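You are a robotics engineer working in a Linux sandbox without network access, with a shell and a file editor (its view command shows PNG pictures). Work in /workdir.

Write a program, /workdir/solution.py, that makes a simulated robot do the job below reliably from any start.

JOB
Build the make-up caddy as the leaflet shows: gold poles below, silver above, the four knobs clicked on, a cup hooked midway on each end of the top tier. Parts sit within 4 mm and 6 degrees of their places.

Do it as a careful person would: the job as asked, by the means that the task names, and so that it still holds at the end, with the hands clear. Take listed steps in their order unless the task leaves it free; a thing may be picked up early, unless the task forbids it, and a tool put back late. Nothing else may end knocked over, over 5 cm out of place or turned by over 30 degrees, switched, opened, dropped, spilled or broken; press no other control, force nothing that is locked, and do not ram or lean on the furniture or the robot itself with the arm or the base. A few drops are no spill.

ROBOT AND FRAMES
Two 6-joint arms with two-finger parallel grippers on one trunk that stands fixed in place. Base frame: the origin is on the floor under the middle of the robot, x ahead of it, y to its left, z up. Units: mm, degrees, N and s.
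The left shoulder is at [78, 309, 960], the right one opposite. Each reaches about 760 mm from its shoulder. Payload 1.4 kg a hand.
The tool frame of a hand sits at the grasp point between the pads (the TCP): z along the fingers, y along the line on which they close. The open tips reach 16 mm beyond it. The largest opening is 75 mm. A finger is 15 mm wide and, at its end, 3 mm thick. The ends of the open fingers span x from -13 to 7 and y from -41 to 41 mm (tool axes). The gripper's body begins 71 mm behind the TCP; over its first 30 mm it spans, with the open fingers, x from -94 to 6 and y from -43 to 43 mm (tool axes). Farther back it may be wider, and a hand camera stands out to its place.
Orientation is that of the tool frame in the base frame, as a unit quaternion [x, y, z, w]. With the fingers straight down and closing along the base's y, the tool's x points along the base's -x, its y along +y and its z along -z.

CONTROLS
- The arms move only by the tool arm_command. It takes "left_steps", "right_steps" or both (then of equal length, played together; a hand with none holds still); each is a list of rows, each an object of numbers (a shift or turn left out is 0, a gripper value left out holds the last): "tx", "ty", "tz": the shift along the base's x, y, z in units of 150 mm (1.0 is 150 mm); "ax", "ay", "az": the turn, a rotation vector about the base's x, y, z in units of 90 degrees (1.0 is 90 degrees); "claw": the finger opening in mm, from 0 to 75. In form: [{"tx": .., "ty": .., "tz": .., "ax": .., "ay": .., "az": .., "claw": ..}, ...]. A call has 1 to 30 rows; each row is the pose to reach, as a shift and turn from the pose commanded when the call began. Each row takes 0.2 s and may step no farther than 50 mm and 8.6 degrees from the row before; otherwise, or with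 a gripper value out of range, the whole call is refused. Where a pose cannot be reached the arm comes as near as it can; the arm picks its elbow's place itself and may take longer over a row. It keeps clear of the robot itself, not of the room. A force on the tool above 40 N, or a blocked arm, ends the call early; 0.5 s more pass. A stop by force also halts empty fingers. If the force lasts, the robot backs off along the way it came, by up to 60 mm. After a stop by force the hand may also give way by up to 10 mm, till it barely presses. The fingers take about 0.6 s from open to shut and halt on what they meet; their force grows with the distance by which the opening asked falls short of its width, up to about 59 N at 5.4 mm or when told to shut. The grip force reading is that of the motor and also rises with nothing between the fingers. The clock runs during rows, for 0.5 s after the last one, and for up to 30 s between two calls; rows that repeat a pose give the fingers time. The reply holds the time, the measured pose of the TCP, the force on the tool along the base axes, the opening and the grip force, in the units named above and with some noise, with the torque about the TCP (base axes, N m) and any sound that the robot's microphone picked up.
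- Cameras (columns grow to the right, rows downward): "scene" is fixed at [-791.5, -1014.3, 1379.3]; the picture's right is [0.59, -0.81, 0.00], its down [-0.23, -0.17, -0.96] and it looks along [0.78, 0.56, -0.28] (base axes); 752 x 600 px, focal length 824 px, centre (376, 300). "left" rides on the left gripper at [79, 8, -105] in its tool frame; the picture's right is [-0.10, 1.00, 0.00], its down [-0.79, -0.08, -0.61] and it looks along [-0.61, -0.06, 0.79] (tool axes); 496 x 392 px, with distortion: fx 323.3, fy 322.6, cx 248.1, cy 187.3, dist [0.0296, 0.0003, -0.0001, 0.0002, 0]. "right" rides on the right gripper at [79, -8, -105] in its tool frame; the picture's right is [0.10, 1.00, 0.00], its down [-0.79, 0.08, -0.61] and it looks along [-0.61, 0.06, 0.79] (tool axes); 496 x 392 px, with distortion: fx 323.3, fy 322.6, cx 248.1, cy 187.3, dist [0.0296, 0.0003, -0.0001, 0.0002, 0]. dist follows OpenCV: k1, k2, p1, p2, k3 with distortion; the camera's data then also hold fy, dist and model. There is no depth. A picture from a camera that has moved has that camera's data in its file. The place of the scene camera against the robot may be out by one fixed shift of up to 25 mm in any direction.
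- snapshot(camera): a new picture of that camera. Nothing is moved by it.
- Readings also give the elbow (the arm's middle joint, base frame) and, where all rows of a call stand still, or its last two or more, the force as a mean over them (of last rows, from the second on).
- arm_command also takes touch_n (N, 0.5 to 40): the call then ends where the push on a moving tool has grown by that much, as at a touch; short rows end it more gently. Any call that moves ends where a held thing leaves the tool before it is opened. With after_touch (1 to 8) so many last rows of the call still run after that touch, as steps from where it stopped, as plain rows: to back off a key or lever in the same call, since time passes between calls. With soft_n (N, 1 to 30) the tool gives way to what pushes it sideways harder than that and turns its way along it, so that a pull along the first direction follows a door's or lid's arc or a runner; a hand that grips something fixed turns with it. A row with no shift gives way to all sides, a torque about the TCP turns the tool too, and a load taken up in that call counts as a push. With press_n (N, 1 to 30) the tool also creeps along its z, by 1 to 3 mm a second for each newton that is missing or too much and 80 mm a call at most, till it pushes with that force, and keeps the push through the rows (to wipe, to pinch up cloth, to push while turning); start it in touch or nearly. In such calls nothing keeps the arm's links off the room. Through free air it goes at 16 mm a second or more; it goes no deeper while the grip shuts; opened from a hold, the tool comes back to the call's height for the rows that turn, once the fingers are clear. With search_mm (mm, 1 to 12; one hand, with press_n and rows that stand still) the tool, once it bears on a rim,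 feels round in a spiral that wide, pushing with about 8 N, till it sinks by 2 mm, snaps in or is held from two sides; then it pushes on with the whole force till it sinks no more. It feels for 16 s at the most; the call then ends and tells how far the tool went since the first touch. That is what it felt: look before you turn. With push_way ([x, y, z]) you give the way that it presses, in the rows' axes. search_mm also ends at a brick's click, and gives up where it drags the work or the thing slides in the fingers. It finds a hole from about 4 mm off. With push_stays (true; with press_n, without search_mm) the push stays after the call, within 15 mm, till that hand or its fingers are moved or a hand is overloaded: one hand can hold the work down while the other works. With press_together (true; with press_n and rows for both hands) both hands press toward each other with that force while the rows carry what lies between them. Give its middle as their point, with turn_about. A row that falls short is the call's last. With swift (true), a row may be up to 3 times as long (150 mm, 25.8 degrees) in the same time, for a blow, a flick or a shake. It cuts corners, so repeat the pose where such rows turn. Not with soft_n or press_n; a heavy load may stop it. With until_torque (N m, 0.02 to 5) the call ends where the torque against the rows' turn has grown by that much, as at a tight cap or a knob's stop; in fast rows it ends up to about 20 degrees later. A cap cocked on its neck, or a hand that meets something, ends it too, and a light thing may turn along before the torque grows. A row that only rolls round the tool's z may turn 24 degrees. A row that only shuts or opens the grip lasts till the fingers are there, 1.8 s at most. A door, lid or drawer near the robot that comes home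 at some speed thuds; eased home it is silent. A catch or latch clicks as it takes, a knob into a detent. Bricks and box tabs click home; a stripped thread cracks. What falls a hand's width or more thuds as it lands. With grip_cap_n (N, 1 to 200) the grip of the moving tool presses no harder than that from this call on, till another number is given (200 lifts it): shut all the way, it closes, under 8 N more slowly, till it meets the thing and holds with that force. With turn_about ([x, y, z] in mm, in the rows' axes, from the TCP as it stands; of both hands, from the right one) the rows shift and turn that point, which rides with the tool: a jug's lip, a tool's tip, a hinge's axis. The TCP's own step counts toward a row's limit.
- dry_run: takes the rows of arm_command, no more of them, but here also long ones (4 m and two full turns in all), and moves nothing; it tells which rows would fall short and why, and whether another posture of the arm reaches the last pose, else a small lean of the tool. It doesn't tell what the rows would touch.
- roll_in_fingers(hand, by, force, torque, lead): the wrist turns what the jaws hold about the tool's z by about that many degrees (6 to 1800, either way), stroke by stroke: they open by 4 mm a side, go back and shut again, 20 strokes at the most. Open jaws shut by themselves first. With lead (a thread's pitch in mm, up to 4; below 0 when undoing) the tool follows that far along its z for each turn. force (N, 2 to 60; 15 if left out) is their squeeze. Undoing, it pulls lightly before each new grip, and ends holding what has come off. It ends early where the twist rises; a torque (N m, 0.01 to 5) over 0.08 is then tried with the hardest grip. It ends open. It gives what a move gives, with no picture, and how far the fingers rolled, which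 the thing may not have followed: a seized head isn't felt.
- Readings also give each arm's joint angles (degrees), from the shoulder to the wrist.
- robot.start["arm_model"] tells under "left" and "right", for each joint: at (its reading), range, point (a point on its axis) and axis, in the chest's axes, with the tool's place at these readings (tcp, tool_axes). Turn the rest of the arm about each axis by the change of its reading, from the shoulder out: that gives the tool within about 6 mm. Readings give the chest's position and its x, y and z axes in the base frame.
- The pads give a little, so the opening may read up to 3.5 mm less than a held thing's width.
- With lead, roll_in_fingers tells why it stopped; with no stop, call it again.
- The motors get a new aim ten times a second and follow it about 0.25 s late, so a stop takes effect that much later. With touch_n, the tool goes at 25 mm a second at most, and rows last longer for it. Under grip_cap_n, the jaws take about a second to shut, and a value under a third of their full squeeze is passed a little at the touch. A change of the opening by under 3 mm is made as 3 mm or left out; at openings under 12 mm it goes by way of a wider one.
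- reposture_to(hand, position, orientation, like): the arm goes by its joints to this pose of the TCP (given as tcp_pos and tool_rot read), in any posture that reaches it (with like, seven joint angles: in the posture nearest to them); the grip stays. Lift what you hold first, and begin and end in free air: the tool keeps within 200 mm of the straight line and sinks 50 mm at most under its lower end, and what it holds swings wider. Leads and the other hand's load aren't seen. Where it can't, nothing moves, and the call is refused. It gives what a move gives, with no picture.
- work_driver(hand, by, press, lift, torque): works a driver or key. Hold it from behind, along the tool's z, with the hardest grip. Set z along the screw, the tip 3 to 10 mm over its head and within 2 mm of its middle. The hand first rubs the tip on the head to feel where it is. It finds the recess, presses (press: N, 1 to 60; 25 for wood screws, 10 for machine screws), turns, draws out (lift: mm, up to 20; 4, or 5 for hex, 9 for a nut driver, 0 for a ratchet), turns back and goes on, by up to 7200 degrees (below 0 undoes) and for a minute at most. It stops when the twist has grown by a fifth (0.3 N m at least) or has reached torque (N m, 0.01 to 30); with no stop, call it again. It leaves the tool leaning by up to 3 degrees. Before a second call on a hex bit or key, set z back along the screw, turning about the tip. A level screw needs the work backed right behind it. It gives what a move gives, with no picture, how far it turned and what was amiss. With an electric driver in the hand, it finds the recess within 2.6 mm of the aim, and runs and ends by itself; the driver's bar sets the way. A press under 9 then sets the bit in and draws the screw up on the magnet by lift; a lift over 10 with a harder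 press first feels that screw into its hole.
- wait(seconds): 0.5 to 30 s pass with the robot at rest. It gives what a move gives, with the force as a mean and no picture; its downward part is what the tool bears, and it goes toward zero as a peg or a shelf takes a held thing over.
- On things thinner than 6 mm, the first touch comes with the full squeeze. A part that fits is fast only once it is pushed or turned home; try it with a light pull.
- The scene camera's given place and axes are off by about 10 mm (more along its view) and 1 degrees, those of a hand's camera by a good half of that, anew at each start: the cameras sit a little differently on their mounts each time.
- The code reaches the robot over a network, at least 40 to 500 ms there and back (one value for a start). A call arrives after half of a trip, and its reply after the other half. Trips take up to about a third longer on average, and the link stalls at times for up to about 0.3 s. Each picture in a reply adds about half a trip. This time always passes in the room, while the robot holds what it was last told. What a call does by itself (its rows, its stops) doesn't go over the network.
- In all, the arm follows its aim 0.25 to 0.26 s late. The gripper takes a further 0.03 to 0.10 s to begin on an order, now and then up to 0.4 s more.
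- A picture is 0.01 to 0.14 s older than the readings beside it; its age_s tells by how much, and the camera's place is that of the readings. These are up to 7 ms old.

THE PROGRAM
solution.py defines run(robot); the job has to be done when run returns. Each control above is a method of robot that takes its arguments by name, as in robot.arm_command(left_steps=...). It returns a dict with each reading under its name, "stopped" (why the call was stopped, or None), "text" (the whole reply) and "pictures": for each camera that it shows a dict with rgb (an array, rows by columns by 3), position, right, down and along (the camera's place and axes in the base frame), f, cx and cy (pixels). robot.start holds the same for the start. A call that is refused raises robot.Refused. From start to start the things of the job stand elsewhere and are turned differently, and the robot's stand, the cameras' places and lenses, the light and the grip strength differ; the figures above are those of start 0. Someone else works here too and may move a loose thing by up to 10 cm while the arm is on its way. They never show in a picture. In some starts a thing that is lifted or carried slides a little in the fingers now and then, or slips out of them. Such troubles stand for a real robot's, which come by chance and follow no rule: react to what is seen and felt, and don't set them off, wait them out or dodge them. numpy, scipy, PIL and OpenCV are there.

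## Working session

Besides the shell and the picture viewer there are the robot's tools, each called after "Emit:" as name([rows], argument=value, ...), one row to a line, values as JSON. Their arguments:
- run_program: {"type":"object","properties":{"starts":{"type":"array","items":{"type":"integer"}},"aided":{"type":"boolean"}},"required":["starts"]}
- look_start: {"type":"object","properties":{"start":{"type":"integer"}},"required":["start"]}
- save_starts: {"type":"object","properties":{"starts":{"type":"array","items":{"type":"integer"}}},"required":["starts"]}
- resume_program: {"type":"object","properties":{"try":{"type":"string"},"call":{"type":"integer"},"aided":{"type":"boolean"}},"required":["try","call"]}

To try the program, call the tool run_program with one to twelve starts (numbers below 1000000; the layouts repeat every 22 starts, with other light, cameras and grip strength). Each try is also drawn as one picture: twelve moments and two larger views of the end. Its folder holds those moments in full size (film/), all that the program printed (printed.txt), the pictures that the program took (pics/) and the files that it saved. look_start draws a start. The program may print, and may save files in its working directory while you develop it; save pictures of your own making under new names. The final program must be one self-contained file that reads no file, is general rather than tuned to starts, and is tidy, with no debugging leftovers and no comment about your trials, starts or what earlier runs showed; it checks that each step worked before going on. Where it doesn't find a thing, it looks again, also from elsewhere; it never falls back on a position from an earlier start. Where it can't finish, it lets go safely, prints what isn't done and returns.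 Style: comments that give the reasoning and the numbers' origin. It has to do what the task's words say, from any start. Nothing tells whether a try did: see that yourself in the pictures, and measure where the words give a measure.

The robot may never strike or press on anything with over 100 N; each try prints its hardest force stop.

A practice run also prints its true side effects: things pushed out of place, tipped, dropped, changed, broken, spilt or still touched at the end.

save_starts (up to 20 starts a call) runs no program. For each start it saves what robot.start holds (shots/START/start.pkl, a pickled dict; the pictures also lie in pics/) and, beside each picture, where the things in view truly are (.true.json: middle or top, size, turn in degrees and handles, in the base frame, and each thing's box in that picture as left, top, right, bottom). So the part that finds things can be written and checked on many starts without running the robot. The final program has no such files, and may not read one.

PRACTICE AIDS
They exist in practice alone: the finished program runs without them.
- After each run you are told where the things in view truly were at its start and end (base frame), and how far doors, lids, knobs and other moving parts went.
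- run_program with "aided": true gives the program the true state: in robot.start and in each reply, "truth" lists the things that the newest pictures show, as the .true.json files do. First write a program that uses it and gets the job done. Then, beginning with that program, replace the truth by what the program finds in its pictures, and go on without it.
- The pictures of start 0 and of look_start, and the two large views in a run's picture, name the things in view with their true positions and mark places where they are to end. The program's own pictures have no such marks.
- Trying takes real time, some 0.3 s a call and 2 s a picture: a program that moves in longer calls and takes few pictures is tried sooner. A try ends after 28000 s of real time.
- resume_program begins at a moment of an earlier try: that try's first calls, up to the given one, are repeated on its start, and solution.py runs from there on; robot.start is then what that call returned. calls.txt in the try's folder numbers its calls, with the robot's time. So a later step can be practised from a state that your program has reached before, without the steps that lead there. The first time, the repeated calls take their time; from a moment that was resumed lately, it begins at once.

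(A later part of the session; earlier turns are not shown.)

```bash
cd /workdir; sed -n 1,270p dev/src/90_job.py
```

```text
# -------------------------------------------------------------------------------------- the job

# A place in the caddy: the leaflet's step, the part's kind, which place carries it, its pose on that
# carrier, and how far it slides from first touch to home.
Place = collections.namedtuple("Place", "name step kind carrier T depth")
TRIES = 8               # for each place
TIDY_BEFORE = "base", "gold pole 1", "silver pole 1", "upper tier"      # each time, some part has made way
CUP_PLAY = 4.0          # the hook's slot is 6 mm wide, the tier's wall 2


def caddy_places():
    """In the leaflet's order. The base will stand with its +y side away from the robot; the corners
    on that side come first, as the near poles would be in the way of the hand."""
    def corners(step, kind, carrier, z, depth):
        return [Place(f"{kind.name} {k + 1}", step, kind, carrier, shift(*xy, z), depth) for k, xy in enumerate(CORNERS)]

    gold_pin, silver_pin = GOLD_TIP - GOLD_SHOULDER, SILVER_TIP - SILVER_SHOULDER
    cup = shift(-TRAY_X - CUP_X, 0, TIER_RIM - CUP_RIM)     # against the wall, where it hangs upright
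    places = [Place("base", 1, BASE, None, np.eye(4), 0),
              *corners(2, GOLD, "base", SOCKET_FLOOR, SOCKET_TOP - SOCKET_FLOOR),
              Place("lower tier", 3, TIER, "base", shift(z=SOCKET_FLOOR + GOLD_SHOULDER), gold_pin),
              *corners(4, SILVER, "lower tier", BOSS_TOP, gold_pin - BOSS_TOP),
              Place("upper tier", 5, TIER, "lower tier", shift(z=BOSS_TOP + SILVER_SHOULDER), silver_pin),
              *corners(6, KNOB, "upper tier", BOSS_TOP, silver_pin - BOSS_TOP),
              *(Place(f"cup {k + 1}", 6, CUP, "upper tier", turn(Z, 180 * k) @ cup, CUP_RIM - LIP_END) for k in (0, 1))]
    return {place.name: place for place in places}


PLACES = caddy_places()


def pose_in_caddy(place):
    return place.T if place.carrier is None else pose_in_caddy(PLACES[place.carrier]) @ place.T


def nearest_likeness(kind, T, wanted):
    """The likeness of T that is turned most nearly like `wanted`."""
    if kind in (GOLD, SILVER, KNOB):
        M = inverse(T) @ wanted
        return T @ turn(Z, math.degrees(math.atan2(M[Y, X] - M[X, Y], M[X, X] + M[Y, Y])))
    return max(likenesses(kind, T), key=lambda L: np.trace(L[:3, :3].T @ wanted[:3, :3]))


def miss(thing, goal):
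    """The step from the goal to where the thing is."""
    return step_between(goal, nearest_likeness(thing.kind, thing.T, goal))


class Builder(Bench):
    def __init__(self, robot):
        super().__init__(robot)
        self.filled = {}                        # place name -> the part in it
        self.failures = collections.Counter()   # by place name
        self.patience, self.site = PATIENCE, None
        self.setbacks = 0                       # how often the present step has failed before
        self.picked_at = {}                     # part -> the pose from which it was last taken

    @property
    def whim(self):
        """How much chance goes into the choices, lest a failure repeat itself."""
        return 0.02 + 0.4 * self.setbacks

    def loose(self, *kinds):
        return [part for part in self.parts if part in self.known and part not in self.filled.values()
                and (part.kind in kinds or not kinds)]

    def goal(self, place):
        return self.site if place.carrier is None else self.filled[place.carrier].T @ place.T

    def caddy_cloud(self):
        """Points on the finished caddy."""
        site = self.base.T if self.filled else self.site
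        return np.concatenate([apply(site @ pose_in_caddy(place), place.kind.skin) for place in PLACES.values()])[::2]

    def sits(self, thing, place):
        """The task allows 4 mm and 6 degrees."""
        off = miss(thing, self.goal(place))
        return norm(thing.middle - apply(self.goal(place), thing.kind.shape.middle)) < 3.5 and norm(off[3:]) < 5.5

    # ---------------------------------------------------------------------------------- handling

    def approach(self, arm, tool, height, opening):
        """Takes the hand to a height above a pose of the tool; from there it will go straight down and up."""
        self.make_room(arm, [arm.joints_for(tool)], opening)
        if not self.travel(arm, arm.joints_for(shift(z=height) @ tool), None if self.held_by(arm) else opening):
            raise Trouble(f"there is no free way for the {arm.name} arm")
        arm.opening, arm.way_up = opening, tool[Z, 3] + height

    def rise(self, arm):
        self.servo(arm, shift(z=arm.way_up - arm.T[Z, 3]) @ arm.T, 4)
        arm.way_up = None

    def pick(self, move):
        arm, thing, grasp = move.arm, move.thing, move.grasp
        if thing.parent is arm:
            return

        def start():
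            return nearest_likeness(thing.kind, thing.T, move.start)

        self.approach(arm, start() @ grasp.T, HOVER[thing.kind], grasp.opening)
        thing.loosen((1.5, 1.5, 0.2), (0.3, 0.3, 1.5))
        for height, tolerance in ((22, 2), (0, 0.9)):
            self.look([arm], thing, least=max(GONE, 0.5 - 0.1 * self.setbacks))
            note("  pick", thing.kind.name, miss(thing, move.start))
            if norm(miss(thing, move.start)[:3]) > 8:
                raise Trouble(f"the {thing.kind.name} has moved")
            self.servo(arm, shift(z=height) @ start() @ grasp.T, tolerance, 2 if height else 5, 10)
        note("  at", step_between(arm.T, start() @ grasp.T), arm.force)
        self.suspect = thing.middle
        if norm(step_between(arm.T, start() @ grasp.T)[:3]) > 5:
            raise Trouble(f"the hand does not get down to the {thing.kind.name}")
        self.grip(arm, 0, 20 if grasp.width > 40 else 200)         # gently across the thin cup
        note("  width", arm.width, grasp.width)
        if not max(0.8, grasp.width - 4) < arm.width < grasp.width + 3:
            raise Trouble(f"the grip missed the {thing.kind.name}")
        self.suspect, self.picked_at[thing] = None, thing.T
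        held = inverse(arm.T) @ start()
        held[Y, 3] -= (held @ grasp.T)[Y, 3]                        # the jaws have centred it
        thing.put(arm, arm.T @ held, (1.5, 0.5, 1.5), (1.5, 3, 1.5), arm.T @ shift(z=8))
        self.rise(arm)
        self.look([arm], thing)
        note("  held", untwist(thing.guess.T @ grasp.T), arm.width)

    def check_hold(self, move):
        """A part that has slid or swivelled in the fingers may need another plan."""
        thing = move.thing
        if grasp_costs(move.arm, self.space(without=thing), thing.kind, [present_grasp(thing)], move.goal[None], slack=SLACK) == np.inf:
            raise Trouble(f"the {thing.kind.name} has shifted in the fingers")

    def release(self, arm, parent, T, *doubt):
        self.held_by(arm).put(parent, T, *doubt)
        self.grip(arm, arm.opening)
        self.rise(arm)

    def steer(self, arm, T, ahead):
        """Moves the command by the step from the real tool to T, and on by another step."""
        step = ahead + step_between(arm.reading, arm.reading_for(T))
        arm.sent = stepped(arm.sent, step)
        self.shift_by(arm, step, 3)
        note("  push", step_between(T, arm.T), arm.T[Z, 3], arm.force, arm.reading[Z, 3] - arm.sent[Z, 3], self.heard)

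    def lower(self, arm, tool, height, lowest):
        """Goes down a line in steps till the held part bears. Gives the force that it then bears with.
        Friction alone accounts for about 3 N in the force reading and 4 mm of lag."""
        arm.sent, idle = arm.reading, arm.force[Z]
        while arm.force[Z] - idle < 4.5 and arm.reading[Z, 3] - arm.sent[Z, 3] < 8 and height() > lowest:
            self.steer(arm, tool(height()), np.array([0, 0, -5, 0, 0, 0]))
        return arm.force[Z] - idle

    def ease(self, arm, T):
        """Takes the load off by sending the command back the way it came, to where the tool is at T."""
        back = step_between(arm.sent, arm.reading_for(T))
        count = math.ceil(max(norm(back[:3]) / 8, norm(back[3:]) / 3))
        self.command(arm, [stepped(arm.sent, back * (k + 1) / count) for k in range(count)], origin=arm.sent)

    def set_down(self, move):
        arm, thing = move.arm, move.thing

        def tool(height):
            return shift(z=height) @ move.goal @ inverse(thing.guess.T)

        self.check_hold(move)
        self.approach(arm, tool(0), HOVER[thing.kind], move.grasp.opening)
        self.shake(thing, 1.5)
        seen = self.settle([self.view(arm)], [thing])[thing] > GONE
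        self.check_hold(move)
        if seen:
            self.servo(arm, tool(8), 1.5)
            self.shake(thing, 0.5)
            self.settle([self.view(arm)], [thing])
        self.lower(arm, tool, lambda: miss(thing, move.goal)[Z], 0.5)
        note("  down", miss(thing, move.goal), arm.force)
        self.release(arm, self.mat, move.goal, (3, 3, 0.3), (0.5, 0.5, 8))
        self.look([arm], thing)
        note("  rests", miss(thing, move.goal))

    def watch(self, move, place, stay):
        """Sends the free hand to where it sees the joint from the side, clear of the worker's way down.
        `stay` is what it is worth to spare it the journey."""
        worker, watcher, tool = move.arm, self.other(move.arm), move.goal @ inverse(move.thing.guess.T)
        # A press sends the command some 45 mm beyond the tool, and the robot keeps the arms apart there, too.
        way = worker.joints_for(shift(z=[0, HOVER[place.kind], -45 if place.kind is KNOB else -15]) @ tool)
        big = place.kind is TIER
        target = apply(move.goal, [[0, 0, 15 if big else place.depth + (25 if place.kind is CUP else 4)]])
        space = self.space().plus(*(arm_cloud(worker, q, move.grasp.opening, self.load(worker)) for q in way))
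        q, cameras = viewpoints(watcher, space, target, (230, 330) if big else (150, 320), (-5, 50))
        q, cameras = np.r_[q, [watcher.q]], np.r_[cameras, [watcher.T @ watcher.mount.T]]
        seen = apply(inverse(cameras), target)[:, 0]
        toward, own = cameras[:, :3, 3] - target, (tool @ worker.mount.T)[:3, 3] - target[0]
        crossing = abs(cross(unit(toward * [1, 1, 0]), unit(own * [1, 1, 0]))[:, Z])
        free = line_of_sight(self.space().plus(arm_cloud(worker, way[0], worker.width)), cameras, target, 16)[:, 0]
        shown = watcher.lens.shows(watcher.lens.pixels(seen), seen[:, Z]) & (abs(unit(seen)[:, X]) < 0.3)
        crowded = self.space(around=worker).clearance(watcher, q, 75) < 15      # the worker would have to make room
        merit = (crossing - norm(toward) / 300 - abs(unit(toward)[:, Z] - 0.5) - norm((q - watcher.q) * SWING) / 4000
                 + 2 * free + 3 * shown - 0.4 * crowded + RANDOM.uniform(0, self.whim / 3, len(q)))
        merit[-1] += stay - 9 * (space.clearance(watcher, watcher.q, watcher.width) < 15)
        note("  watch", merit.max() - 5, len(q), toward[merit.argmax()], crowded[merit.argmax()])
        for k in np.argsort(-merit)[:3]:
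            if k == len(q) - 1 or self.travel(watcher, q[k], 75, polite=worker.way_up is None):
                break

    def look_at_joint(self, move, place):
        """One camera cannot tell depth, so the watcher goes elsewhere if it makes out too little."""
        watcher = self.other(move.arm)
        for again in range(3):
            if again:
                self.watch(move, place, -2)
            self.look(self.arms, move.thing, self.filled[place.carrier])
            theirs = [s for s in self.seen if s.view.chain[-1] is watcher.mount]
            on_part, on_caddy = (math.prod(agreement(theirs, *things)) for things in ([move.thing], self.riders(self.base)))
            note("    watched", on_part, on_caddy)
            if (on_part > 6 and on_caddy > 15) or self.setbacks >= TRIES / 2:
                return
        raise Trouble(f"the {watcher.name} hand finds no view of the {place.kind.name}")

    def push_home(self, arm, place, tool, height):
        """Lowers the held part till it bears, and presses a knob on till it snaps. Gives whether that
        worked. Under load the soft wrist would drag the light caddy sideways, so each step also steers
        back onto the line, and in the end the command goes back the way it came."""
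        self.heard = ""
        newtons = self.lower(arm, tool, height, -6)
        home, bearing = -6 < height() < max(3.5, place.depth / 3), height() + FLEX * newtons
        if home and place.kind is KNOB:
            for newtons in [5] + [3] * 10:              # it takes about 14 N; the task names 30 at the most
                if not self.snapped() and arm.force[Z] < 30 and height() > -30 * FLEX - 4:
                    self.steer(arm, tool(height()), arm.lead_for(newtons))
            home, bearing = self.snapped(), bearing - 1.5
        self.ease(arm, tool(bearing))
        note("  eased", miss(self.held_by(arm), self.goal(place)), arm.force, home, self.heard)
        return home

    def snapped(self):
        return max(self.heard.rfind("snap"), self.heard.rfind("click")) > self.heard.rfind("pop")

    def insert(self, move, place):
        arm, thing, carrier = move.arm, move.thing, self.filled[place.carrier]
        both, aside = [arm, self.other(arm)], np.zeros(2)

        def goal():
            return nearest_likeness(place.kind, self.goal(place), move.goal)

        def height():
            return miss(thing, goal())[Z]

        def tool(z):
            # A cup comes down with the wall in the middle of its slot, and only then goes up against it.
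            out = CUP_PLAY / 2 * (place.kind is CUP and z > 7)
            return shift(*aside * (z > place.depth - 4), z) @ goal() @ shift(-out) @ inverse(thing.guess.T)

        self.check_hold(move)
        self.watch(move, place, 0.1)
        self.shake(self.base, 1)
        self.look(both[1:], carrier)
        self.approach(arm, tool(0), max(HOVER[thing.kind], place.depth + 18), move.grasp.opening)
        for attempt in range(4):
            self.shake(thing, 1.5 + attempt)
            self.look(both, thing, carrier)
            self.check_hold(move)
            note("  hover", untwist(thing.guess.T @ move.grasp.T))
            for gap in (12, 3, 3, 3):
                self.servo(arm, tool(place.depth + gap), 0.8 if gap < 5 else 2, speed=10)
                self.shake(thing, 0.4)
                believed = miss(thing, goal())
                self.look_at_joint(move, place)
                note("  gap", gap, miss(thing, goal()), miss(thing, goal()) - believed)
                if gap < 5 and norm(miss(thing, goal()) - believed) < 1:
                    break
            self.servo(arm, tool(place.depth + 3), 0.8, 4)
            if self.push_home(arm, place, tool, height):
```

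```bash
cd /workdir; sed -n 271,520p dev/src/90_job.py; cat dev/runner.py dev/build.py dev/ed.py
```

```text
                break
            self.servo(arm, shift(z=place.depth + 14 - height()) @ arm.T, 3, speed=6)
            self.shake(self.base, 1)
            aside = 1.2 * attempt * unit(RANDOM.normal(size=2))     # in case the pictures mislead
        else:
            raise Trouble(f"the {thing.kind.name} does not go home")
        self.release(arm, carrier, goal(), 1.5, 2.5)
        self.shake(self.base, 1)
        if place.kind is KNOB and self.snapped():       # pulling at it now would lift the tier
            self.seat(thing, place)
        self.look(both, thing)
        note("  seated", miss(thing, goal()), self.heard)
        if not thing.seated:
            if place.kind is KNOB or not self.sits(thing, place):
                raise Trouble(f"the {thing.kind.name} does not sit right")
            self.seat(thing, place)

    def seat(self, thing, place):
        """The fits hold a part more exactly than a picture can tell; only a cup has play."""
        carrier = self.filled[place.carrier]
        thing.put(carrier, *((thing.T, 1, 1.5) if place.kind is CUP else (self.goal(place), 0.4, 0.4)))
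        thing.seated, self.filled[place.name] = True, thing

    # ---------------------------------------------------------------------------------- planning

    def resting_spots(self, thing, space, count=90):
        """Free places on the mat, the roomiest of many random ones. A tier may hang over the edge."""
        kind, rest = thing.kind, resting_poses(thing.kind)[thing.kind in (GOLD, SILVER)]
        x, y, yaw = (RANDOM.uniform(-limit, limit, 2000) for limit in (MAT_X, MAT_Y, 180))
        spots = self.mat.T @ shift(x, y) @ turn(Z, yaw) @ rest
        spots = spots[spots[:, X, 3] < 580 + kind.shape.radius]
        points = apply(spots, kind.skin[::len(kind.skin) // 100])
        spare = 35 if kind is TIER else -3
        on_mat = (abs(apply(inverse(self.mat.T), points)[..., :2]) < [MAT_X + spare, MAT_Y + spare]).all((1, 2))
        room = space.distance(points[on_mat], 15.0).min(1) + 15
        for tray in self.known:         # a flat part could lie inside a tray without being near its skin
            if tray.kind in (BASE, TIER) and tray is not thing:
                room[box_distance(spots[on_mat, :3, 3], tray.T, (TRAY_X, TRAY_Y, 50)) < 0] = 0
        return spots[on_mat][np.argsort(-np.minimum(room, 25 if kind is TIER else 40), kind="stable")[:min(count, (room > 12).sum())]]

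    def stopover(self, thing, goal):
        """The best move that puts a thing down somewhere, to be taken anew."""
        space = self.space(without=thing)
        later = space if thing is self.base else space.plus(self.caddy_cloud())
        spots = self.resting_spots(thing, later)
        if not len(spots):
            return Move(np.inf, thing, None, None, None, None)
        move = detour(self.arms, ways_to_hold(self.arms, thing, space, self.whim, True), thing, goal, spots, space,
                      later if thing.kind in (KNOB, CUP) else space)
        return last_resort(thing, spots, space) if move.cost == np.inf and thing.parent in self.arms else move

    def put_aside(self, move):
        note(" detour", move.cost, move.arm and move.arm.name, move.arm and move.goal[:3, 3])
        if move.cost == np.inf:
            raise Trouble(f"no grasp brings the {move.thing.kind.name} to its place")
        self.pick(move)
        self.set_down(move)

    def fetch(self, things, goal, afresh):
        """Picks up the handiest of the things in a grasp that reaches the goal, if need be after stopovers.
        One that is in a hand already goes first; `afresh` has it put down and taken anew."""
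        for thing in things:
            if thing.parent in self.arms:
                things = [thing]
                if afresh:
                    self.put_aside(self.stopover(thing, goal))
        for _ in range(4):
            moves = []
            for thing in things:
                space = self.space(without=thing)
                moves.append(direct_move(ways_to_hold(self.arms, thing, space, self.whim), thing, goal, space))
            move = min(moves, key=lambda m: (m.cost, norm(m.thing.middle - goal[:3, 3])))
            note(" direct", [m.cost for m in moves], move.arm.name)
            stop = self.stopover(move.thing, goal) if move.cost > 6 else move      # 6: within mm of a limit
            if move.cost < stop.cost + 1:
                self.pick(move)
                return move
            self.put_aside(stop)
            things = [move.thing]
        raise Trouble(f"no grasp brings the {things[0].kind.name} to its place")

    def choose_site(self):
        """Where the caddy is to stand: across the robot's front, near enough for both arms, its feet
        on the mat, clear of poles, pegs and tiers, and with few small parts to clear away."""
        x, y = grid(np.arange(-100, 100, 5), np.arange(-60, 61, 5))
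        sites = self.mat.T @ shift(x, y) @ turn(Z, -90)
        costs = abs(sites[:, X, 3] - 430) / 40 + abs(sites[:, Y, 3]) / 40
        feet = np.array([[x, y, 4] for x, y in CORNERS])
        for thing in self.known[1:]:
            points = apply(inverse(sites), apply(thing.T, thing.kind.skin[::len(thing.kind.skin) // 40 + 1]))
            if thing.kind is PEG:
                costs += 20 * (norm(points[:, :, None] - feet).min((1, 2)) < 14)
            elif thing is not self.base and thing.parent not in self.arms:
                gap = norm(np.maximum(abs(points[..., :2]) - [TRAY_X, TRAY_Y], 0)).min(1)
                costs += 0.4 * (gap < 40) if thing.kind in (KNOB, CUP) else 20 * (gap < 8) + np.exp(-gap / 15)
        self.site = sites[costs.argmin()]
        note("site", self.site[:3, 3], costs.min())

    def tidy(self):
        """Takes away the small parts that lie on the site, and those that the caddy would put out of reach."""
        caddy = self.caddy_cloud()
        for thing in sorted(self.loose(CUP, KNOB), key=lambda thing: thing.parent not in self.arms):
            ways = ways_to_hold(self.arms, thing, self.space(without=thing).plus(caddy))
            cost = min(costs.min() for _, _, costs, _, _ in ways)
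            under = not self.filled and box_distance(thing.middle, self.site, (TRAY_X, TRAY_Y, 50)) < 15 + thing.kind.shape.radius
            note("prepare", thing.kind.name, thing.middle, under, cost)
            if under or cost > 4 or thing.parent in self.arms:
                goals = [self.site @ pose_in_caddy(place) for place in PLACES.values() if place.kind is thing.kind]
                move = self.stopover(thing, min(goals, key=lambda T: norm(T[:3, 3] - thing.middle)))
                if under or move.cost < np.inf:
                    self.put_aside(move)

    def fill(self, place):
        note("==", place.name)
        if not self.loose(place.kind):
            self.search(None)
        if not self.loose(place.kind):
            raise Trouble(f"no {place.kind.name} is to be found", PATIENCE / 6)
        if not any(thing.parent in self.arms for thing in self.loose(place.kind)):
            if place.kind is BASE:
                self.choose_site()
            if place.name in TIDY_BEFORE and self.setbacks < TRIES / 2:
                self.tidy()
        move = self.fetch(self.loose(place.kind), self.goal(place), self.setbacks % 3 == 2)
        if place.kind is not BASE:
            return self.insert(move, place)
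        self.set_down(move)
        off = miss(self.base, self.site)
        if norm(off[:3]) > 12 or norm(off[3:5]) > 2:
            raise Trouble("the base does not stand right")
        self.base.put(self.mat, nearest_likeness(BASE, self.base.T, self.site), (1, 1, 0.3), (0.2, 0.2, 0.5))
        self.filled[place.name] = self.base

    # -------------------------------------------------------------------------- checks and rescue

    def refind_caddy(self, views, area):
        """A caddy that has been shifted is found again by its topmost tray."""
        tray = [thing for thing in self.filled.values() if thing.kind in (BASE, TIER)][-1]
        if self.settle(views, [tray])[tray] < DOUBTFUL - 0.15:
            rest = [thing for thing in self.known if not thing.rides_on(self.base)]
            for T in itertools.islice(self.find(tray.kind, views, area, tray.T[Z, 3], 2, rest), 1):
                x, y, _, _, _, yaw = step_between(tray.T, nearest_likeness(tray.kind, T, tray.T))
                self.base.put(self.mat, stepped(self.base.T, np.array([x, y, 0, 0, 0, yaw])), (3, 3, 0.5), (0.3, 0.3, 2))
                if len(self.filled) == 1:
                    self.filled.clear()

    def review(self, views, things):
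        """Makes sure of the things. A part of the last step that sits badly becomes loose again, and a
        loose one that the pictures leave in doubt becomes missing. Gives the merits."""
        top = max((PLACES[name].step for name in self.filled), default=0)
        for thing in things:
            thing.loosen(*((1, 1.5) if thing.seated else (0.5, 0.5)))
        places, merits = {thing: PLACES[name] for name, thing in self.filled.items()}, self.settle(views, things)
        for thing, merit in merits.items():
            place = places.get(thing)
            note("  review", thing.kind.name, merit, place and miss(thing, self.goal(place)))
            if place and place.step == top and (merit < GONE or place.kind is CUP and not self.sits(thing, place)):
                thing.seated, place = False, None
                del self.filled[places[thing].name]
            if merit < DOUBTFUL - 0.11 and not place:
                self.lose(thing)
        return merits

    def search(self, around):
        """Looks round a place where something was amiss, and all over the table if parts are still missing."""
        count, area = len(self.belief.guesses), self.ground(20, around, 170)
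        things = [thing for thing in self.parts if thing in self.known and thing.parent not in self.arms
                  and (around is None or norm((thing.middle - around)[:2]) < 130 + thing.kind.shape.radius)]
        spots = np.concatenate([self.ground(35, around, 170)] + [thing.middle + 15 * BALL[:2] for thing in things])
        views = self.tour(spots, 12 if around is None else 6, (260, 420))
        if self.filled and self.base in things:
            self.refind_caddy(views, area)
        merits = self.review(views, things)
        for thing in self.missing():        # it may have dropped back where it came from, or into a place
            poses = [self.goal(place) for place in PLACES.values() if place.kind is thing.kind
                     and place.carrier in self.filled and place.name not in self.filled]
            for T in poses + [self.picked_at.get(thing, thing.T)]:
                merit, T = best_match(views, thing.kind, [T], self.known, spread(3, 4))
                if merit > 0.5 and thing not in self.known:
                    self.found(thing, T, views)
        self.find_missing(views, area)
        self.known += [thing for thing in self.missing() if merits.get(thing, 0) > GONE + 0.1]      # nothing fits better
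        self.belief.forget_from(count)
        self.suspect = None
        if self.missing() and around is not None:
            self.search(None)

    def recover(self):
        """After trouble: the hands come up, and what is in doubt is looked at."""
        for arm in self.arms:
            if arm.way_up is not None:
                if not self.held_by(arm):
                    self.grip(arm, arm.opening)
                self.rise(arm)
        if self.suspect is not None:
            self.search(self.suspect)

    def inspect(self):
        """Looks at the caddy from all round."""
        count, things = len(self.belief.guesses), list(self.filled.values())
        spots = np.concatenate([thing.middle + 10 * BALL[:2] for thing in things if thing.kind not in (BASE, TIER)])
        self.shake(self.base, 1)
        self.review(self.tour(spots, 4, (230, 330)), things)
        self.belief.forget_from(count)

    def next_place(self):
        """The first open place of the leaflet's current step that has not been given up."""
        places = [place for place in PLACES.values() if place.name not in self.filled]
        places = [place for place in places if place.step == places[0].step and self.failures[place.name] < TRIES]
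        return places[0] if places and self.patience > 0 else None

    def attempt(self, name, action):
        self.setbacks = self.failures[name]
        try:
            self.recover()
            action()
        except (Trouble, self.robot.Refused) as trouble:
            print(f"{name}: {trouble}")
            note("TROUBLE", name, trouble)
            self.failures[name] += 1
            self.patience -= getattr(trouble, "weight", 1)

    def build(self):
        while self.floor > self.mat.T[Z, 3] and self.patience > 0:
            self.attempt("survey", self.survey)
        for _ in range(3):
            while place := self.next_place():
                self.attempt(place.name, lambda: self.next_place() is place and self.fill(place))
            if len(self.filled) > 1 and self.patience > 0:
                self.attempt("inspection", self.inspect)
            if not self.next_place():
                break

    def finish(self):
        """Puts down what a hand still holds and takes the hands clear."""
        for arm, _ in itertools.product(self.arms, range(3)):
            self.suspect = None
            if thing := self.held_by(arm):
                self.attempt("letting go", lambda: self.put_aside(self.stopover(thing, thing.T)))
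        for arm in self.arms:
            self.suspect = None
            self.attempt("leaving", lambda: self.travel(arm, self.homes[arm]))


def run(robot):
    builder = Builder(robot)
    builder.build()
    builder.finish()
    undone = [name for name in PLACES if name not in builder.filled]
    print("Not done: " + ", ".join(undone) if undone else "The caddy is built.")
"""dev runner: logs, overlays, checkpoints"""
import os; os.environ['OMP_NUM_THREADS']='1'; os.environ['OPENBLAS_NUM_THREADS']='1'
import sys,pickle,time,traceback,shutil,importlib.util
import numpy as np, cv2
cv2.setNumThreads(1)
sys.path.insert(0,'/workdir/dev')
import caddy as c
from dbg import draw,mont,truth_kind
def fmt(w):
    if isinstance(w,(float,np.floating)): return '%.2f'%w
    if isinstance(w,np.ndarray): return '['+' '.join('%.1f'%x for x in w.ravel())+']'
    if isinstance(w,(list,tuple)): return '('+' '.join(fmt(x) for x in w)+')'
    return str(w)
class Proxy:
    def __init__(s,robot,calls=0):
        s.r=robot; s.start=robot.start; s.Refused=robot.Refused; s.calls=calls; s.t=robot.start.get('time_s',0); s.truth=None; s.stops=0; s.cl=open('calls.log','w',buffering=1); s.last=robot.start
    def __getattr__(s,name):
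        def f(**k):
            r=getattr(s.r,name)(**k); s.calls+=1; s.t=r.get('time_s',s.t); s.truth=r.get('truth',s.truth)
            if name!='snapshot':
                s.last=r; h='left' if 'left_steps' in k or k.get('hand')=='left' else 'right'; rows=k.get(h+'_steps',[{}])
                print(s.calls,s.t,name,h,len(rows),fmt(np.array([rows[-1].get(a,0)*(150 if a[0]=='t' else 90) for a in('tx','ty','tz','ax','ay','az')])),rows[-1].get('claw',''),{a:b for a,b in k.items() if 'steps' not in a} or '',r.get(h+'_tcp_pos'),'F',r.get(h+'_ft_force'),'w',r.get(h+'_gripper_width'),r.get(h+'_grasp_force'),r.get('stopped') or '',[l for l in r['text'].split('\n') if 'sound' in l.lower() or 'heard' in l.lower()] or '',file=s.cl)
                s.stops+=bool(r.get('stopped'))
                if r.get('stopped') or any('sound' in a for a in r): print(r['text'][:1500],file=open('stops.log','a'))
            return r
        return f
KINDS={k.name:k for k in vars(c).values() if isinstance(k,c.Kind)}
class P(pickle.Pickler):
    def persistent_id(s,o):
        if isinstance(o,c.Kind): return o.name
        if isinstance(o,Proxy): return 'robot'
    def reducer_override(s,o):
        return (c.View,o.args) if isinstance(o,c.View) and hasattr(o,'args') and o.args[2] is o.chain and not getattr(s,'plain',0) else NotImplemented
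class U(pickle.Unpickler):
    def persistent_load(s,n): return s.robot if n=='robot' else KINDS[n]
def load(path,robot=None):
    u=U(open(path,'rb')); u.robot=robot; return u.load()
def setup(robot,resume=None):
    calls=int(resume.split('_')[-1][:-4]) if resume else 0
    R=Proxy(robot,calls); log=open('log.txt','w',buffering=1); os.makedirs('ov',exist_ok=True); os.makedirs('ck',exist_ok=True)
    c.note=lambda *w: print('%d %.0f'%(R.calls,R.t),*map(fmt,w),file=log)
    shutil.copy('/workdir/dev/caddy.py','caddy_used.py')
    fit=c.fit
    def fit2(belief,views,things,wanted,*a,**k):
        seen=fit(belief,views,things,wanted,*a,**k)
        if belief is b.belief and 0<len(views)<=3:
            cv2.imwrite('ov/%04d.jpg'%R.calls,mont([draw(v,seen,2) for v in views],len(views)),[1,88])
        return seen
    c.fit=fit2
    b=load(resume,R) if resume else c.Builder(R)
    return b,R
def checkpoint(b,R,name):
    P(open('ck/%s_%d.pkl'%(name.replace(' ',''),R.calls),'wb')).dump(b)
def tshort(t): return '%s %s y%d t%d'%(t['name'].split()[-1] if 'pole' not in t['name'] else t['name'].split()[1],fmt(np.array(t['centre'])).replace('.0',''),t.get('yaw',0),t.get('tilt',0))
def whole(robot,resume=None,until=None,max_t=2400,max_cpu=700,max_fail=12,max_stops=2,dump=True):
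    """the whole job with logs and checkpoints"""
    b,R=setup(robot,resume); rec=open('rec.pkl','wb'); B=c.Builder; attempt,settle,survey=B.attempt,B.settle,B.survey
    os.makedirs('lk',exist_ok=True); init=c.View.__init__
    def init2(v,picture,balance,chain,blocks): init(v,picture,balance,chain,blocks); v.args=picture,balance,chain,blocks
    c.View.__init__=init2
    def settle2(s,views,things):
        if dump: seen,s.seen=s.seen,[]; P(open('lk/%04d.pkl'%R.calls,'wb')).dump((s,views,things)); s.seen=seen
        m=settle(s,views,things)
        pickle.dump(dict(call=R.calls,t=R.t,truth=R.truth,known=[(x.kind.name,x.T,x.parent in s.arms) for x in s.known],merits=[(x.kind.name,v) for x,v in m.items()],arms=[(a.T,a.reading,a.offsets) for a in s.arms]),rec); rec.flush()
        return m
    def attempt2(s,name,action):
        n=sum(s.failures.values()); attempt(s,name,action)
        R.snapshot(camera='scene')
        if R.truth: print(R.calls,name,'|',' | '.join(tshort(t) for t in R.truth),file=open('truth.log','a'))
        c.note('done',name,'cpu',time.process_time()); checkpoint(s,R,name)
        if until==name and n==sum(s.failures.values()): raise KeyboardInterrupt
    B.attempt,B.settle=attempt2,settle2
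    t0=R.t; note=c.note
    def note2(*w):
        note(*w)
        if R.t-t0>max_t or time.process_time()>max_cpu or sum(b.failures.values())>max_fail or R.stops>=max_stops: note('LIMIT'); print('limit'); c.note=note; raise KeyboardInterrupt
    c.note=note2
    c.print=lambda *w:None
    try:
        b.build(); b.finish()
    except KeyboardInterrupt: pass
    except Exception: c.note(traceback.format_exc()); print(traceback.format_exc()[-300:])
    print('filled',len(b.filled),dict(b.failures),'t %.0f'%R.t)
import glob,sys
s='\n\n'.join(open(f).read().rstrip('\n')+'\n' for f in sorted(glob.glob('/workdir/dev/src/*.py')))
open('/workdir/dev/caddy.py','w').write(s)
if 'final' in sys.argv: open('/workdir/solution.py','w').write(s)
def sub(p,*pairs):
    p='/workdir/dev/src/'+p; s=open(p).read()
    for a,b in zip(pairs[::2],pairs[1::2]):
        assert a in s,(p,a); s=s.replace(a,b)
    open(p,'w').write(s)
def between(p,a,b,new):
    p='/workdir/dev/src/'+p; s=open(p).read(); i=s.index(a); j=s.index(b,i+1) if b else len(s)
    open(p,'w').write(s[:i]+new+s[j:])
```

```bash
cd /workdir; cat dev/sim.py dev/fake.py; cat dev/t38.py; cat dev/t33.py
```

```text
"""crude offline world with rendered pictures: finds crashes in rarely used code. usage: sim.py layout [fault@event ...]"""
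from fake import *
COL={BASE:(200,110,135),KNOB:(200,110,135),CUP:(200,110,135),TIER:(215,215,212),GOLD:(180,135,45),HOLDER:(130,100,55),PEG:(130,100,55),SILVER:(170,172,178),MAT:(55,92,64)}
class Sim:
    class Refused(Exception): pass
    def __init__(s,n,faults=()):
        b,_=builder(n); s.rng=np.random.default_rng(int(n)); s.obj=[dict(k=t.kind,T=t.T,hand=None,place=None) for t in b.known]; s.mat=b.mat.T
        s.cmd={h:shift(270,440*d,985)@DOWN for h,d in SIDES.items()}; s.T=dict(s.cmd); s.w={h:75. for h in SIDES}; s.F={h:0 for h in SIDES}
        s.off={h:s.rng.normal(size=6)*[.3,.6,.6,1.5,1.5,1.5] for h in SIDES}; s.mount={h:camera_mount(d)@twist(s.rng.normal(size=6)*[3,3,3,.3,.3,.3]) for h,d in SIDES.items()}
        s.t=0; s.heard=''; s.start=s.reply(); s.faults=list(faults); s.count=collections.Counter()
    def tool(s,h): return forward(SIDES[h],backward(SIDES[h],s.T[h])+s.off[h])
    def reply(s):
        r=dict(stopped=None,text='',time_s=s.t,heard=s.heard); s.heard=''
        for h,T in s.T.items(): r.update({h+'_tcp_pos':T[:3,3],h+'_tool_rot':Rotation.from_matrix(T[:3,:3]).as_quat(),h+'_gripper_width':s.w[h],h+'_ft_force':[0,0,s.F[h]]})
        return r
    def dry_run(s,**k): return dict(text='')
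    def goals(s,o):
        base=next(x for x in s.obj if x['k'] is BASE); taken={x['place'] for x in s.obj}|{'base'}
        for p in PLACES.values():
            for flip in (0,180):
                if p.kind is o['k'] and p.carrier in taken:
                    G=base['T']@turn(Z,flip)@pose_in_caddy(p)
                    if not any(x is not o and x['k'] is o['k'] and norm(x['T'][:3,3]-G[:3,3])<5 for x in s.obj): yield p,G
    def support(s,o):
        for p,G in s.goals(o):
            d=o['T'][:3,3]-G[:3,3]
            if norm(d[:2])<12 and d[2]>-40: return (d[2],p,G) if norm(d[:2])<2.5+(o['k'] is CUP)*4 else (d[2]-p.depth,None,None)
        return apply(o['T'],o['k'].skin)[:,2].min()-754,None,None
    def fall(s,o,rest=None,kick=0):
        k=o['k']; m=apply(o['T'],k.shape.middle)+kick*unit(s.rng.normal(size=3)); R=resting_poses(k); o['hand']=o['place']=None
        c=shift(m[0],m[1],754)@turn(Z,np.arange(0,360,2))[:,None]@np.array(R[1:] if k in(GOLD,SILVER) else R[:1] if rest is None else [R[rest]]); c=c.reshape(-1,4,4)
        sc=c[:,:3,2]@o['T'][:3,2]+(c[:,:3,0]@o['T'][:3,0] if k in(BASE,TIER,CUP) else 0)
        o['T']=c[sc.argmax()]
        if kick:
            tree=cKDTree(np.concatenate([apply(y['T'],y['k'].skin) for y in s.obj[1:] if y is not o]))
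            for j in range(999):
                o['T']=shift(*s.rng.normal(size=2)*j*.5)@c[s.rng.integers(len(c))]
                if tree.query(apply(o['T'],k.skin))[0].min()>3 and o['T'][0,3]>230: break
    def event(s,name,o):
        key=name+'-'+o['k'].name.split()[0]; s.count[key]+=1
        for f in s.faults:
            what,when=f.split('@')
            if when==key+str(s.count[key]):
                print('FAULT',f); caddy.note('FAULT',f); h=o['hand']
                if what=='drop': s.fall(o,kick=25); s.w[h]=0
                if what=='dropside': s.fall(o,2,25); s.w[h]=0
                if what=='slide': o['rel']=shift(3,0,4+8)@turn(Y,12)@shift(z=-8)@o['rel']
                if what=='swivel': o['rel']=shift(z=10)@turn(Y,70)@shift(z=-10)@o['rel']
                if what=='vanish': s.obj=[x for x in s.obj if x is not o]; s.w[h]=0
                if what.startswith('move'):
                    c=[x for x in s.obj if x['k'].name==what[4:] and not x['hand'] and not x['place']]; x=c[0]
                    for _ in range(500):
                        D=shift(*s.rng.uniform(-70,70,2))@shift(*x['T'][:3,3])@turn(Z,s.rng.uniform(-20,20))@shift(*-x['T'][:3,3])
                        group=[x]+[y for y in s.obj if y['place'] and x['k'] is BASE]
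                        tree=cKDTree(np.concatenate([apply(y['T'],y['k'].skin) for y in s.obj[1:] if not any(y is g for g in group) and y['k'] is not PEG]))
                        if tree.query(apply(D@x['T'],x['k'].skin))[0].min()>12 and norm(apply(D,x['T'][:3,3])-x['T'][:3,3])>30: break
                    for y in group: y['T']=D@y['T']
    def arm_command(s,left_steps=None,right_steps=None,**kw):
        h,rows=('left',left_steps) if left_steps else ('right',right_steps); assert len(rows)<=30
        T0=P0=s.cmd[h]
        for r in rows:
            T=stepped(T0,np.array([r[a] for a in('tx','ty','tz','ax','ay','az')])*[150,150,150,90,90,90]); d=step_between(P0,T); P0=T
            assert norm(d[:3])<=50 and norm(d[3:])<=8.6,d
        was,pressed=s.T[h],s.F[h]>3; s.cmd[h]=T; s.T[h]=shift(*s.rng.normal(size=3)*.3)@T; s.F[h]=0; s.t+=.9+.2*len(rows); claw=rows[-1].get('claw')
        o=next((o for o in s.obj if o['hand']==h),None)
        if o and pressed and T[2,3]<was[2,3]-2: s.T[h]=shift(z=T[2,3]-was[2,3])@was
        if o and len(rows)>6 and not pressed: s.event('carry',o)
        if o and o['hand']:
            o['T']=s.tool(h)@o['rel']; gap,p,G=s.support(o)
            if gap<0 and not(o['k'] in(GOLD,SILVER) and gap<-15):
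                s.T[h]=shift(z=-gap)@s.T[h]; s.F[h]=-gap*.9; o['T']=s.tool(h)@o['rel']
                if p and o['k'] is KNOB and s.F[h]>14 and not o.get('snap'): o['snap']=1; s.heard='snap'
            if claw:
                gap,p,G=s.support(o); o['hand']=None; s.w[h]=claw
                if p and gap<p.depth: o['T']=nearest_likeness(o['k'],G,o['T']); o['place']=p.name
                else: s.fall(o)
        elif claw is not None:
            was,s.w[h]=s.w[h],claw
            for o in s.obj if claw==0 else ():
                if o['k'] in(MAT,HOLDER,PEG): continue
                p=apply(inverse(s.tool(h))@o['T'],o['k'].skin); p=p[(p[:,2]<16)&(p[:,2]>-10)&(p[:,0]<7)&(p[:,0]>-7+(p[:,2]-16)*.9)&(abs(p[:,1])<was/2)]
                if len(p)>3:
                    s.w[h]=max(np.ptp(p[:,1])-.8,2); o['hand']=h; o['place']=None; o['rel']=shift(y=-(p[:,1].max()+p[:,1].min())/2)@inverse(s.tool(h))@o['T']; s.event('grip',o); break
        return s.reply()
    def snapshot(s,camera):
        s.t+=1
        if camera=='scene': return dict(truth=None)
        C=s.tool(camera)@s.mount[camera]; Ci=inverse(C); im=np.full((784,992,3),150,np.uint8); faces=[]
        def px(p): xy=p[:,:2]/p[:,2:]; return (([248.1,187.3]+[323.3,322.6]*xy*(1+.03*np.minimum((xy*xy).sum(1,keepdims=True),1.5)))*2+.5)*8
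        def poly(p,col):
            p=np.concatenate([a+np.linspace(0,1,12 if norm(a-b)>60 else 2)[:,None]*(b-a) for a,b in zip(p,np.roll(p,1,0))]+[a+np.linspace(0,1,40)[:,None]*(b-a) for a,b in zip(p,np.roll(p,1,0)) if a[2]<12 or b[2]<12]); p=p[p[:,2]>12]
            if len(p)>2: cv2.fillConvexPoly(im,cv2.convexHull(np.clip(px(p),-6e4,6e4).astype(np.int32)),[float(x) for x in col],shift=3)
        for x,y in itertools.product(range(-4,4),range(-10,10)): poly(apply(Ci@s.mat,np.array([[0,0,0],[1,0,0],[1,1,0],[0,1,0]])*[40.2,38.2,0]+[x*40,y*38,0]),COL[MAT])
        items=[(o['k'].shape,o['T'],COL[o['k']]) for o in s.obj[1:]]+[(FINGERS[d].shape,s.tool(h)@shift(y=d*s.w[h]/2),(35,35,35)) for h in SIDES for d in(1,-1)]
        for sh,T,col in items:
            S=Ci@T; P=apply(S,sh.points)
            if P[:,2].max()<12: continue
            for f in np.flatnonzero(sh.facing(inverse(S)[:3,3])):
                q=P[sh.faces[f]]; n=T[:3,:3]@unit(sh.normals[f]); shade=np.array(col)*(.72+.25*n[2]+.1*n[0]+.06*n[1])
                m=int(norm(q[1]-q[0])/25)+1
                for j in range(m):
                    a,b=j/m,(j+1.02)/m; r=np.array([q[0]+a*(q[1]-q[0]),q[0]+b*(q[1]-q[0]),q[3]+b*(q[2]-q[3]),q[3]+a*(q[2]-q[3])])
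                    if r[:,2].min()>12: faces.append((norm(r.mean(0))+25*(n[2]>.9 and sh.radius>100 and norm(q[2]-q[1])>30),r,shade))
        for _,r,col in sorted(faces,key=lambda f:-f[0]): cv2.fillConvexPoly(im,px(r).astype(np.int32),[float(x) for x in col],shift=3)
        rgb=np.clip(cv2.GaussianBlur(cv2.resize(im,None,fx=.5,fy=.5,interpolation=cv2.INTER_AREA),(0,0),.6)+s.rng.normal(size=(392,496,3))*1.5,0,255).astype(np.uint8)
        G=s.T[camera]@camera_mount(SIDES[camera])
        return dict(time_s=s.t,pictures={camera:dict(rgb=rgb,f=323.3,fy=322.6,cx=248.1,cy=187.3,dist=[.03],position=G[:3,3],right=G[:3,0],down=G[:3,1],along=G[:3,2])})
if __name__=='__main__':
    d='/workdir/tmp/sim_'+sys.argv[1]; shutil.rmtree(d,True); os.makedirs(d); os.chdir(d); caddy.note=lambda *a:None
    S=Sim(sys.argv[1],sys.argv[2:]); whole(S,max_t=9000,max_cpu=1500,max_fail=50,dump=False); print('placed',sum(bool(o['place']) for o in S.obj),'held',[o['k'].name for o in S.obj if o['hand']])
"""kinematic stand-in for planning tests: no pictures, things stay as believed"""
from runner import *
from caddy import *
import caddy
class Fake:
    Refused=ValueError
    def __init__(s):
        s.T={h:shift(270,440*d,985)@DOWN for h,d in SIDES.items()}; s.w={h:75 for h in SIDES}; s.t=0; s.n=0; s.start=s.reply(); s.gw=0
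    def reply(s):
        r=dict(stopped=None,text='',time_s=s.t)
        for h,T in s.T.items(): r.update({h+'_tcp_pos':T[:3,3],h+'_tool_rot':Rotation.from_matrix(T[:3,:3]).as_quat(),h+'_gripper_width':s.w[h],h+'_ft_force':[0,0,0]})
        return r
    def dry_run(s,**k): return dict(text='')
    def arm_command(s,left_steps=None,right_steps=None,**k):
        for h,rows in (('left',left_steps),('right',right_steps)):
            if rows:
                assert len(rows)<=30
                T0=P0=s.T[h]
                for r in rows:
                    T=stepped(T0,np.array([r[a] for a in('tx','ty','tz','ax','ay','az')])*[150,150,150,90,90,90]); d=step_between(P0,T); P0=T
                    assert norm(d[:3])<=50 and norm(d[3:])<=8.6,d
                    s.w[h]=r.get('claw',s.w[h]) or s.gw
                s.T[h]=T; s.t+=.9+.2*len(rows); s.n+=1
        return s.reply()
LAY=pickle.load(open('/workdir/tmp/layouts.pkl','rb'))
def truth_pose(t):
    k=truth_kind(t); x,y,z=t['centre']
    floor=754 if z-{BASE:21,TIER:13,CUP:22,KNOB:10}.get(k,0)>749 else 745
    if k is KNOB: return k,shift(x,y,floor)@turn(Z,t['yaw']-90)@resting_poses(k)[0]
    if k is CUP: return k,shift(x,y,floor)@turn(Z,t['yaw']+90)@resting_poses(k)[-1 if t['tilt']>60 else 0]
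    return k,shift(x,y,754)@turn(Z,t['yaw'])
def builder(n,mod=None):
    F=Fake(); b=Builder(F); L=LAY[int(n)%100]; b.floor=745; rng=np.random.default_rng(int(n))
    g=np.array([t['centre'][:2] for t in L if 'gold' in t['name']]); s=np.array([t['centre'][:2] for t in L if 'silver' in t['name']])
    m=[t for t in L if 'board' in t['name']]
    if m: yaw=(m[0]['yaw']+180)%180-90; b.mat.guess.T=shift(*m[0]['centre'][:2],754)@turn(Z,yaw)@shift(-5)
    else: d=g.mean(0)-s.mean(0); b.mat.guess.T=shift(*(g.mean(0)+s.mean(0))/2,754)@turn(Z,np.degrees(np.arctan2(-d[0],d[1])))@shift(115)
    for t in L:
        if truth_kind(t) in(BASE,TIER,CUP,KNOB) and (int(n)<100 or truth_kind(t) in (BASE,TIER)):
            k,T=truth_pose(t); p=next(p for p in b.missing() if p.kind is k); p.put(b.mat,T,0,0); b.known.append(p)
    for p in b.missing():
        for _ in range(3000):
            T=b.mat.T@shift(rng.uniform(-165,165),rng.uniform(-370,370))@turn(Z,rng.uniform(0,360))@resting_poses(p.kind)[0]; pts=apply(T,p.kind.skin[::10])
            if b.space().distance(pts,0.).min()>14 and all(cv2.pointPolygonTest(cv2.convexHull(apply(o.T,o.kind.shape.points)[:,:2].astype(np.float32)),tuple(T[:2,3]),False)<0 for o in b.known[1:]): break
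        p.put(b.mat,T,0,0); b.known.append(p)
    for a in b.arms: a.lens=View(dict(rgb=np.zeros((392,496,3),np.float32),f=323.3,fy=322.6,cx=248.1,cy=187.3,dist=[.03]),np.float32(1),[a.mount],[x for l,x in arm_blocks(a.side,75) if l==6])
    b.look=b.view=b.look_at_joint=lambda *a,**k:None; b.settle=lambda v,t:{x:1 for x in t}; b.survey=b.inspect=lambda:None
    def search(a): b.suspect=None
    b.search=search
    def push(arm,place,tool,height): b.servo(arm,tool(0),0); b.heard='snap'; return True
    b.push_home=push
    def pick(m,p=b.pick): F.gw=m.grasp.width; p(m)
    b.pick=pick
    return b,F
if __name__=='__main__':
  v='-v' in sys.argv
  for n in [a for a in sys.argv[1:] if a!='-v']:
    b,F=builder(n); print('#',n,b.mat.T[:2,3].round(),end=' '); t0=time.process_time(); rec=[]
    def note(*w):
        rec.append(w)
        if v and w[0].strip() in('site','prepare','direct','detour','==','watch'): print(*map(fmt,w),end='\n' if w[0] in('site','  watch') else ' ')
    caddy.note=note
    b.build(); b.finish()
    print('site',b.site[:2,3].round(),'filled',len(b.filled),'fail',dict(b.failures),'detours',sum(w[0]==' detour' for w in rec),'worst direct',fmt(sorted([min(w[1]) for w in rec if w[0]==' direct' and min(w[1])<99])[-3:]),'watch',fmt(sorted(w[1] for w in rec if w[0]=='  watch')[:3]),'time %.0f cpu %.0f'%(F.t,time.process_time()-t0),flush=True)
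from t37 import *
def sagp(p0):
    def f(o):
        F=link_frames(o['side'],o['q']); p=apply(F[6],p0)-shoulder(o['side']); return ('l',-1,np.r_[0,0,0,np.cross(p,[0,0,-1.])/100])
    return f
per=[(link(-1,0),12),(link(-1,1,True),2),(link(-1,2),1.5),(link(-1,3,True),.15),(link(-1,4),.25)]
sh=[C[k][0] for k in ('l4_2','l-1_4','l-1_2','l-1_1','l-1_3')]
for name,f in (('hand',sagp([-35,0,-105.])),('tcp',sagp([0,0,0.])),('flange',sagp([-44,0,-166.])),('t1wr',tq(1,'wr'))): print(name,round(solve(sh+[f],per)))
f=sagp([0,0,0.]); P,R=solve(sh+[f],per,show=True)
print(np.c_[keys,P[:,12:],P[:,:6]].round(2))
cur=solve(sh+[f],per)
res=[(solve(sh+[f,g],per),'shared',k) for k,(g,s) in C.items()]+[(solve(sh+[f],per+[(g,s)]),'per',k) for k,(g,s) in list(C.items())+[('sag',(f,.04))]]
res.sort(); print([(round(cur-c_),t,k) for c_,t,k in res[:14]])
for held in (False,'base','tier'):
    i=[j for j,o in enumerate(D) if o['held']==held]; print(held,len(i),np.median(R[i],0).round(2),np.percentile(abs(R[i]),90,axis=0).round(2))
for s in (spread((.5,.5,.5),.07),spread(.7,.1),spread(1,.15),spread(.5,.15),spread(.7,.2)):
    Cs=np.linalg.inv(Hs+np.eye(6)*1e-4)+s; print(np.sqrt(np.diag(s)),round(solve(sh+[f],per,s)+np.linalg.slogdet(Cs)[1].sum()))
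"""re-run settle on recorded looks: t33.py MODE [starts]; MODE: log (looks that had a refit or kept line), all"""
from t32 import *
import os,glob
c.note=lambda *w: None
def near_align(b,truth,mover):
    known=[(x.kind.name,x.T,x.parent in b.arms) for x in b.known]; skip=[i for i,x in enumerate(b.known) if x is mover]
    M=align(known,truth,skip)
    if M is None: return
    A=[];W=[]
    for i,(k,T,h) in enumerate(known):
        if k in CEN and not h and i not in skip:
            t=true_centre(M,k,T,truth); p=apply(T,CEN[k])
            if t is not None and norm(t-p)<8: A.append(t-p); W.append(np.exp(-norm(p-mover.middle)/50))
    return M@shift(*np.average(A,0,W)) if A else M
def err(b,truth,thing):
    M=near_align(b,truth,thing); t=M is not None and true_centre(M,thing.kind.name,thing.T,truth)
    return np.full(3,np.nan) if t is None or t is False else apply(thing.T,CEN[thing.kind.name])-t
def looks(run,n,mode):
    d=f'/workdir/runs/{run}_start{n}'; tried={int(l.split()[0]) for l in open(d+'/log.txt') if ' refit ' in l or ' kept ' in l}
    for r in recs(n,run):
        f=d+'/lk/%04d.pkl'%r['call']
        if r['call']<=STOP.get(n,9999) and len(r['merits'])<=2 and (mode=='all' or (r['call'] in tried)==(mode=='log')): yield r,f
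STOP={1:844,3:835,4:0,7:487,16:700}
if __name__=='__main__':
  for n in map(int,sys.argv[2:]):
    for r,f in looks('015',n,sys.argv[1]):
        b,views,things=load(f); t=things[0]; e0=err(b,r['truth'],t); saved=b.belief.saved()
        b.seen=b.fit(views); e1=err(b,r['truth'],t); s1=agreement(b.seen,t); b.belief.restore(saved); T1=t.T
        m=b.settle(views,things); e2=err(b,r['truth'],t)
        if norm(e1-e2)>1.5: print(n,r['call'],t.kind.name,'held' if t.parent in b.arms else 'rest',len(views),'prior',fmt(e0),'fit',fmt(e1),fmt(s1),'new',fmt(e2),fmt(agreement(b.seen,t)),'BETTER' if norm(e2)<norm(e1)-1 else 'WORSE' if norm(e2)>norm(e1)+1 else '',flush=True)
```

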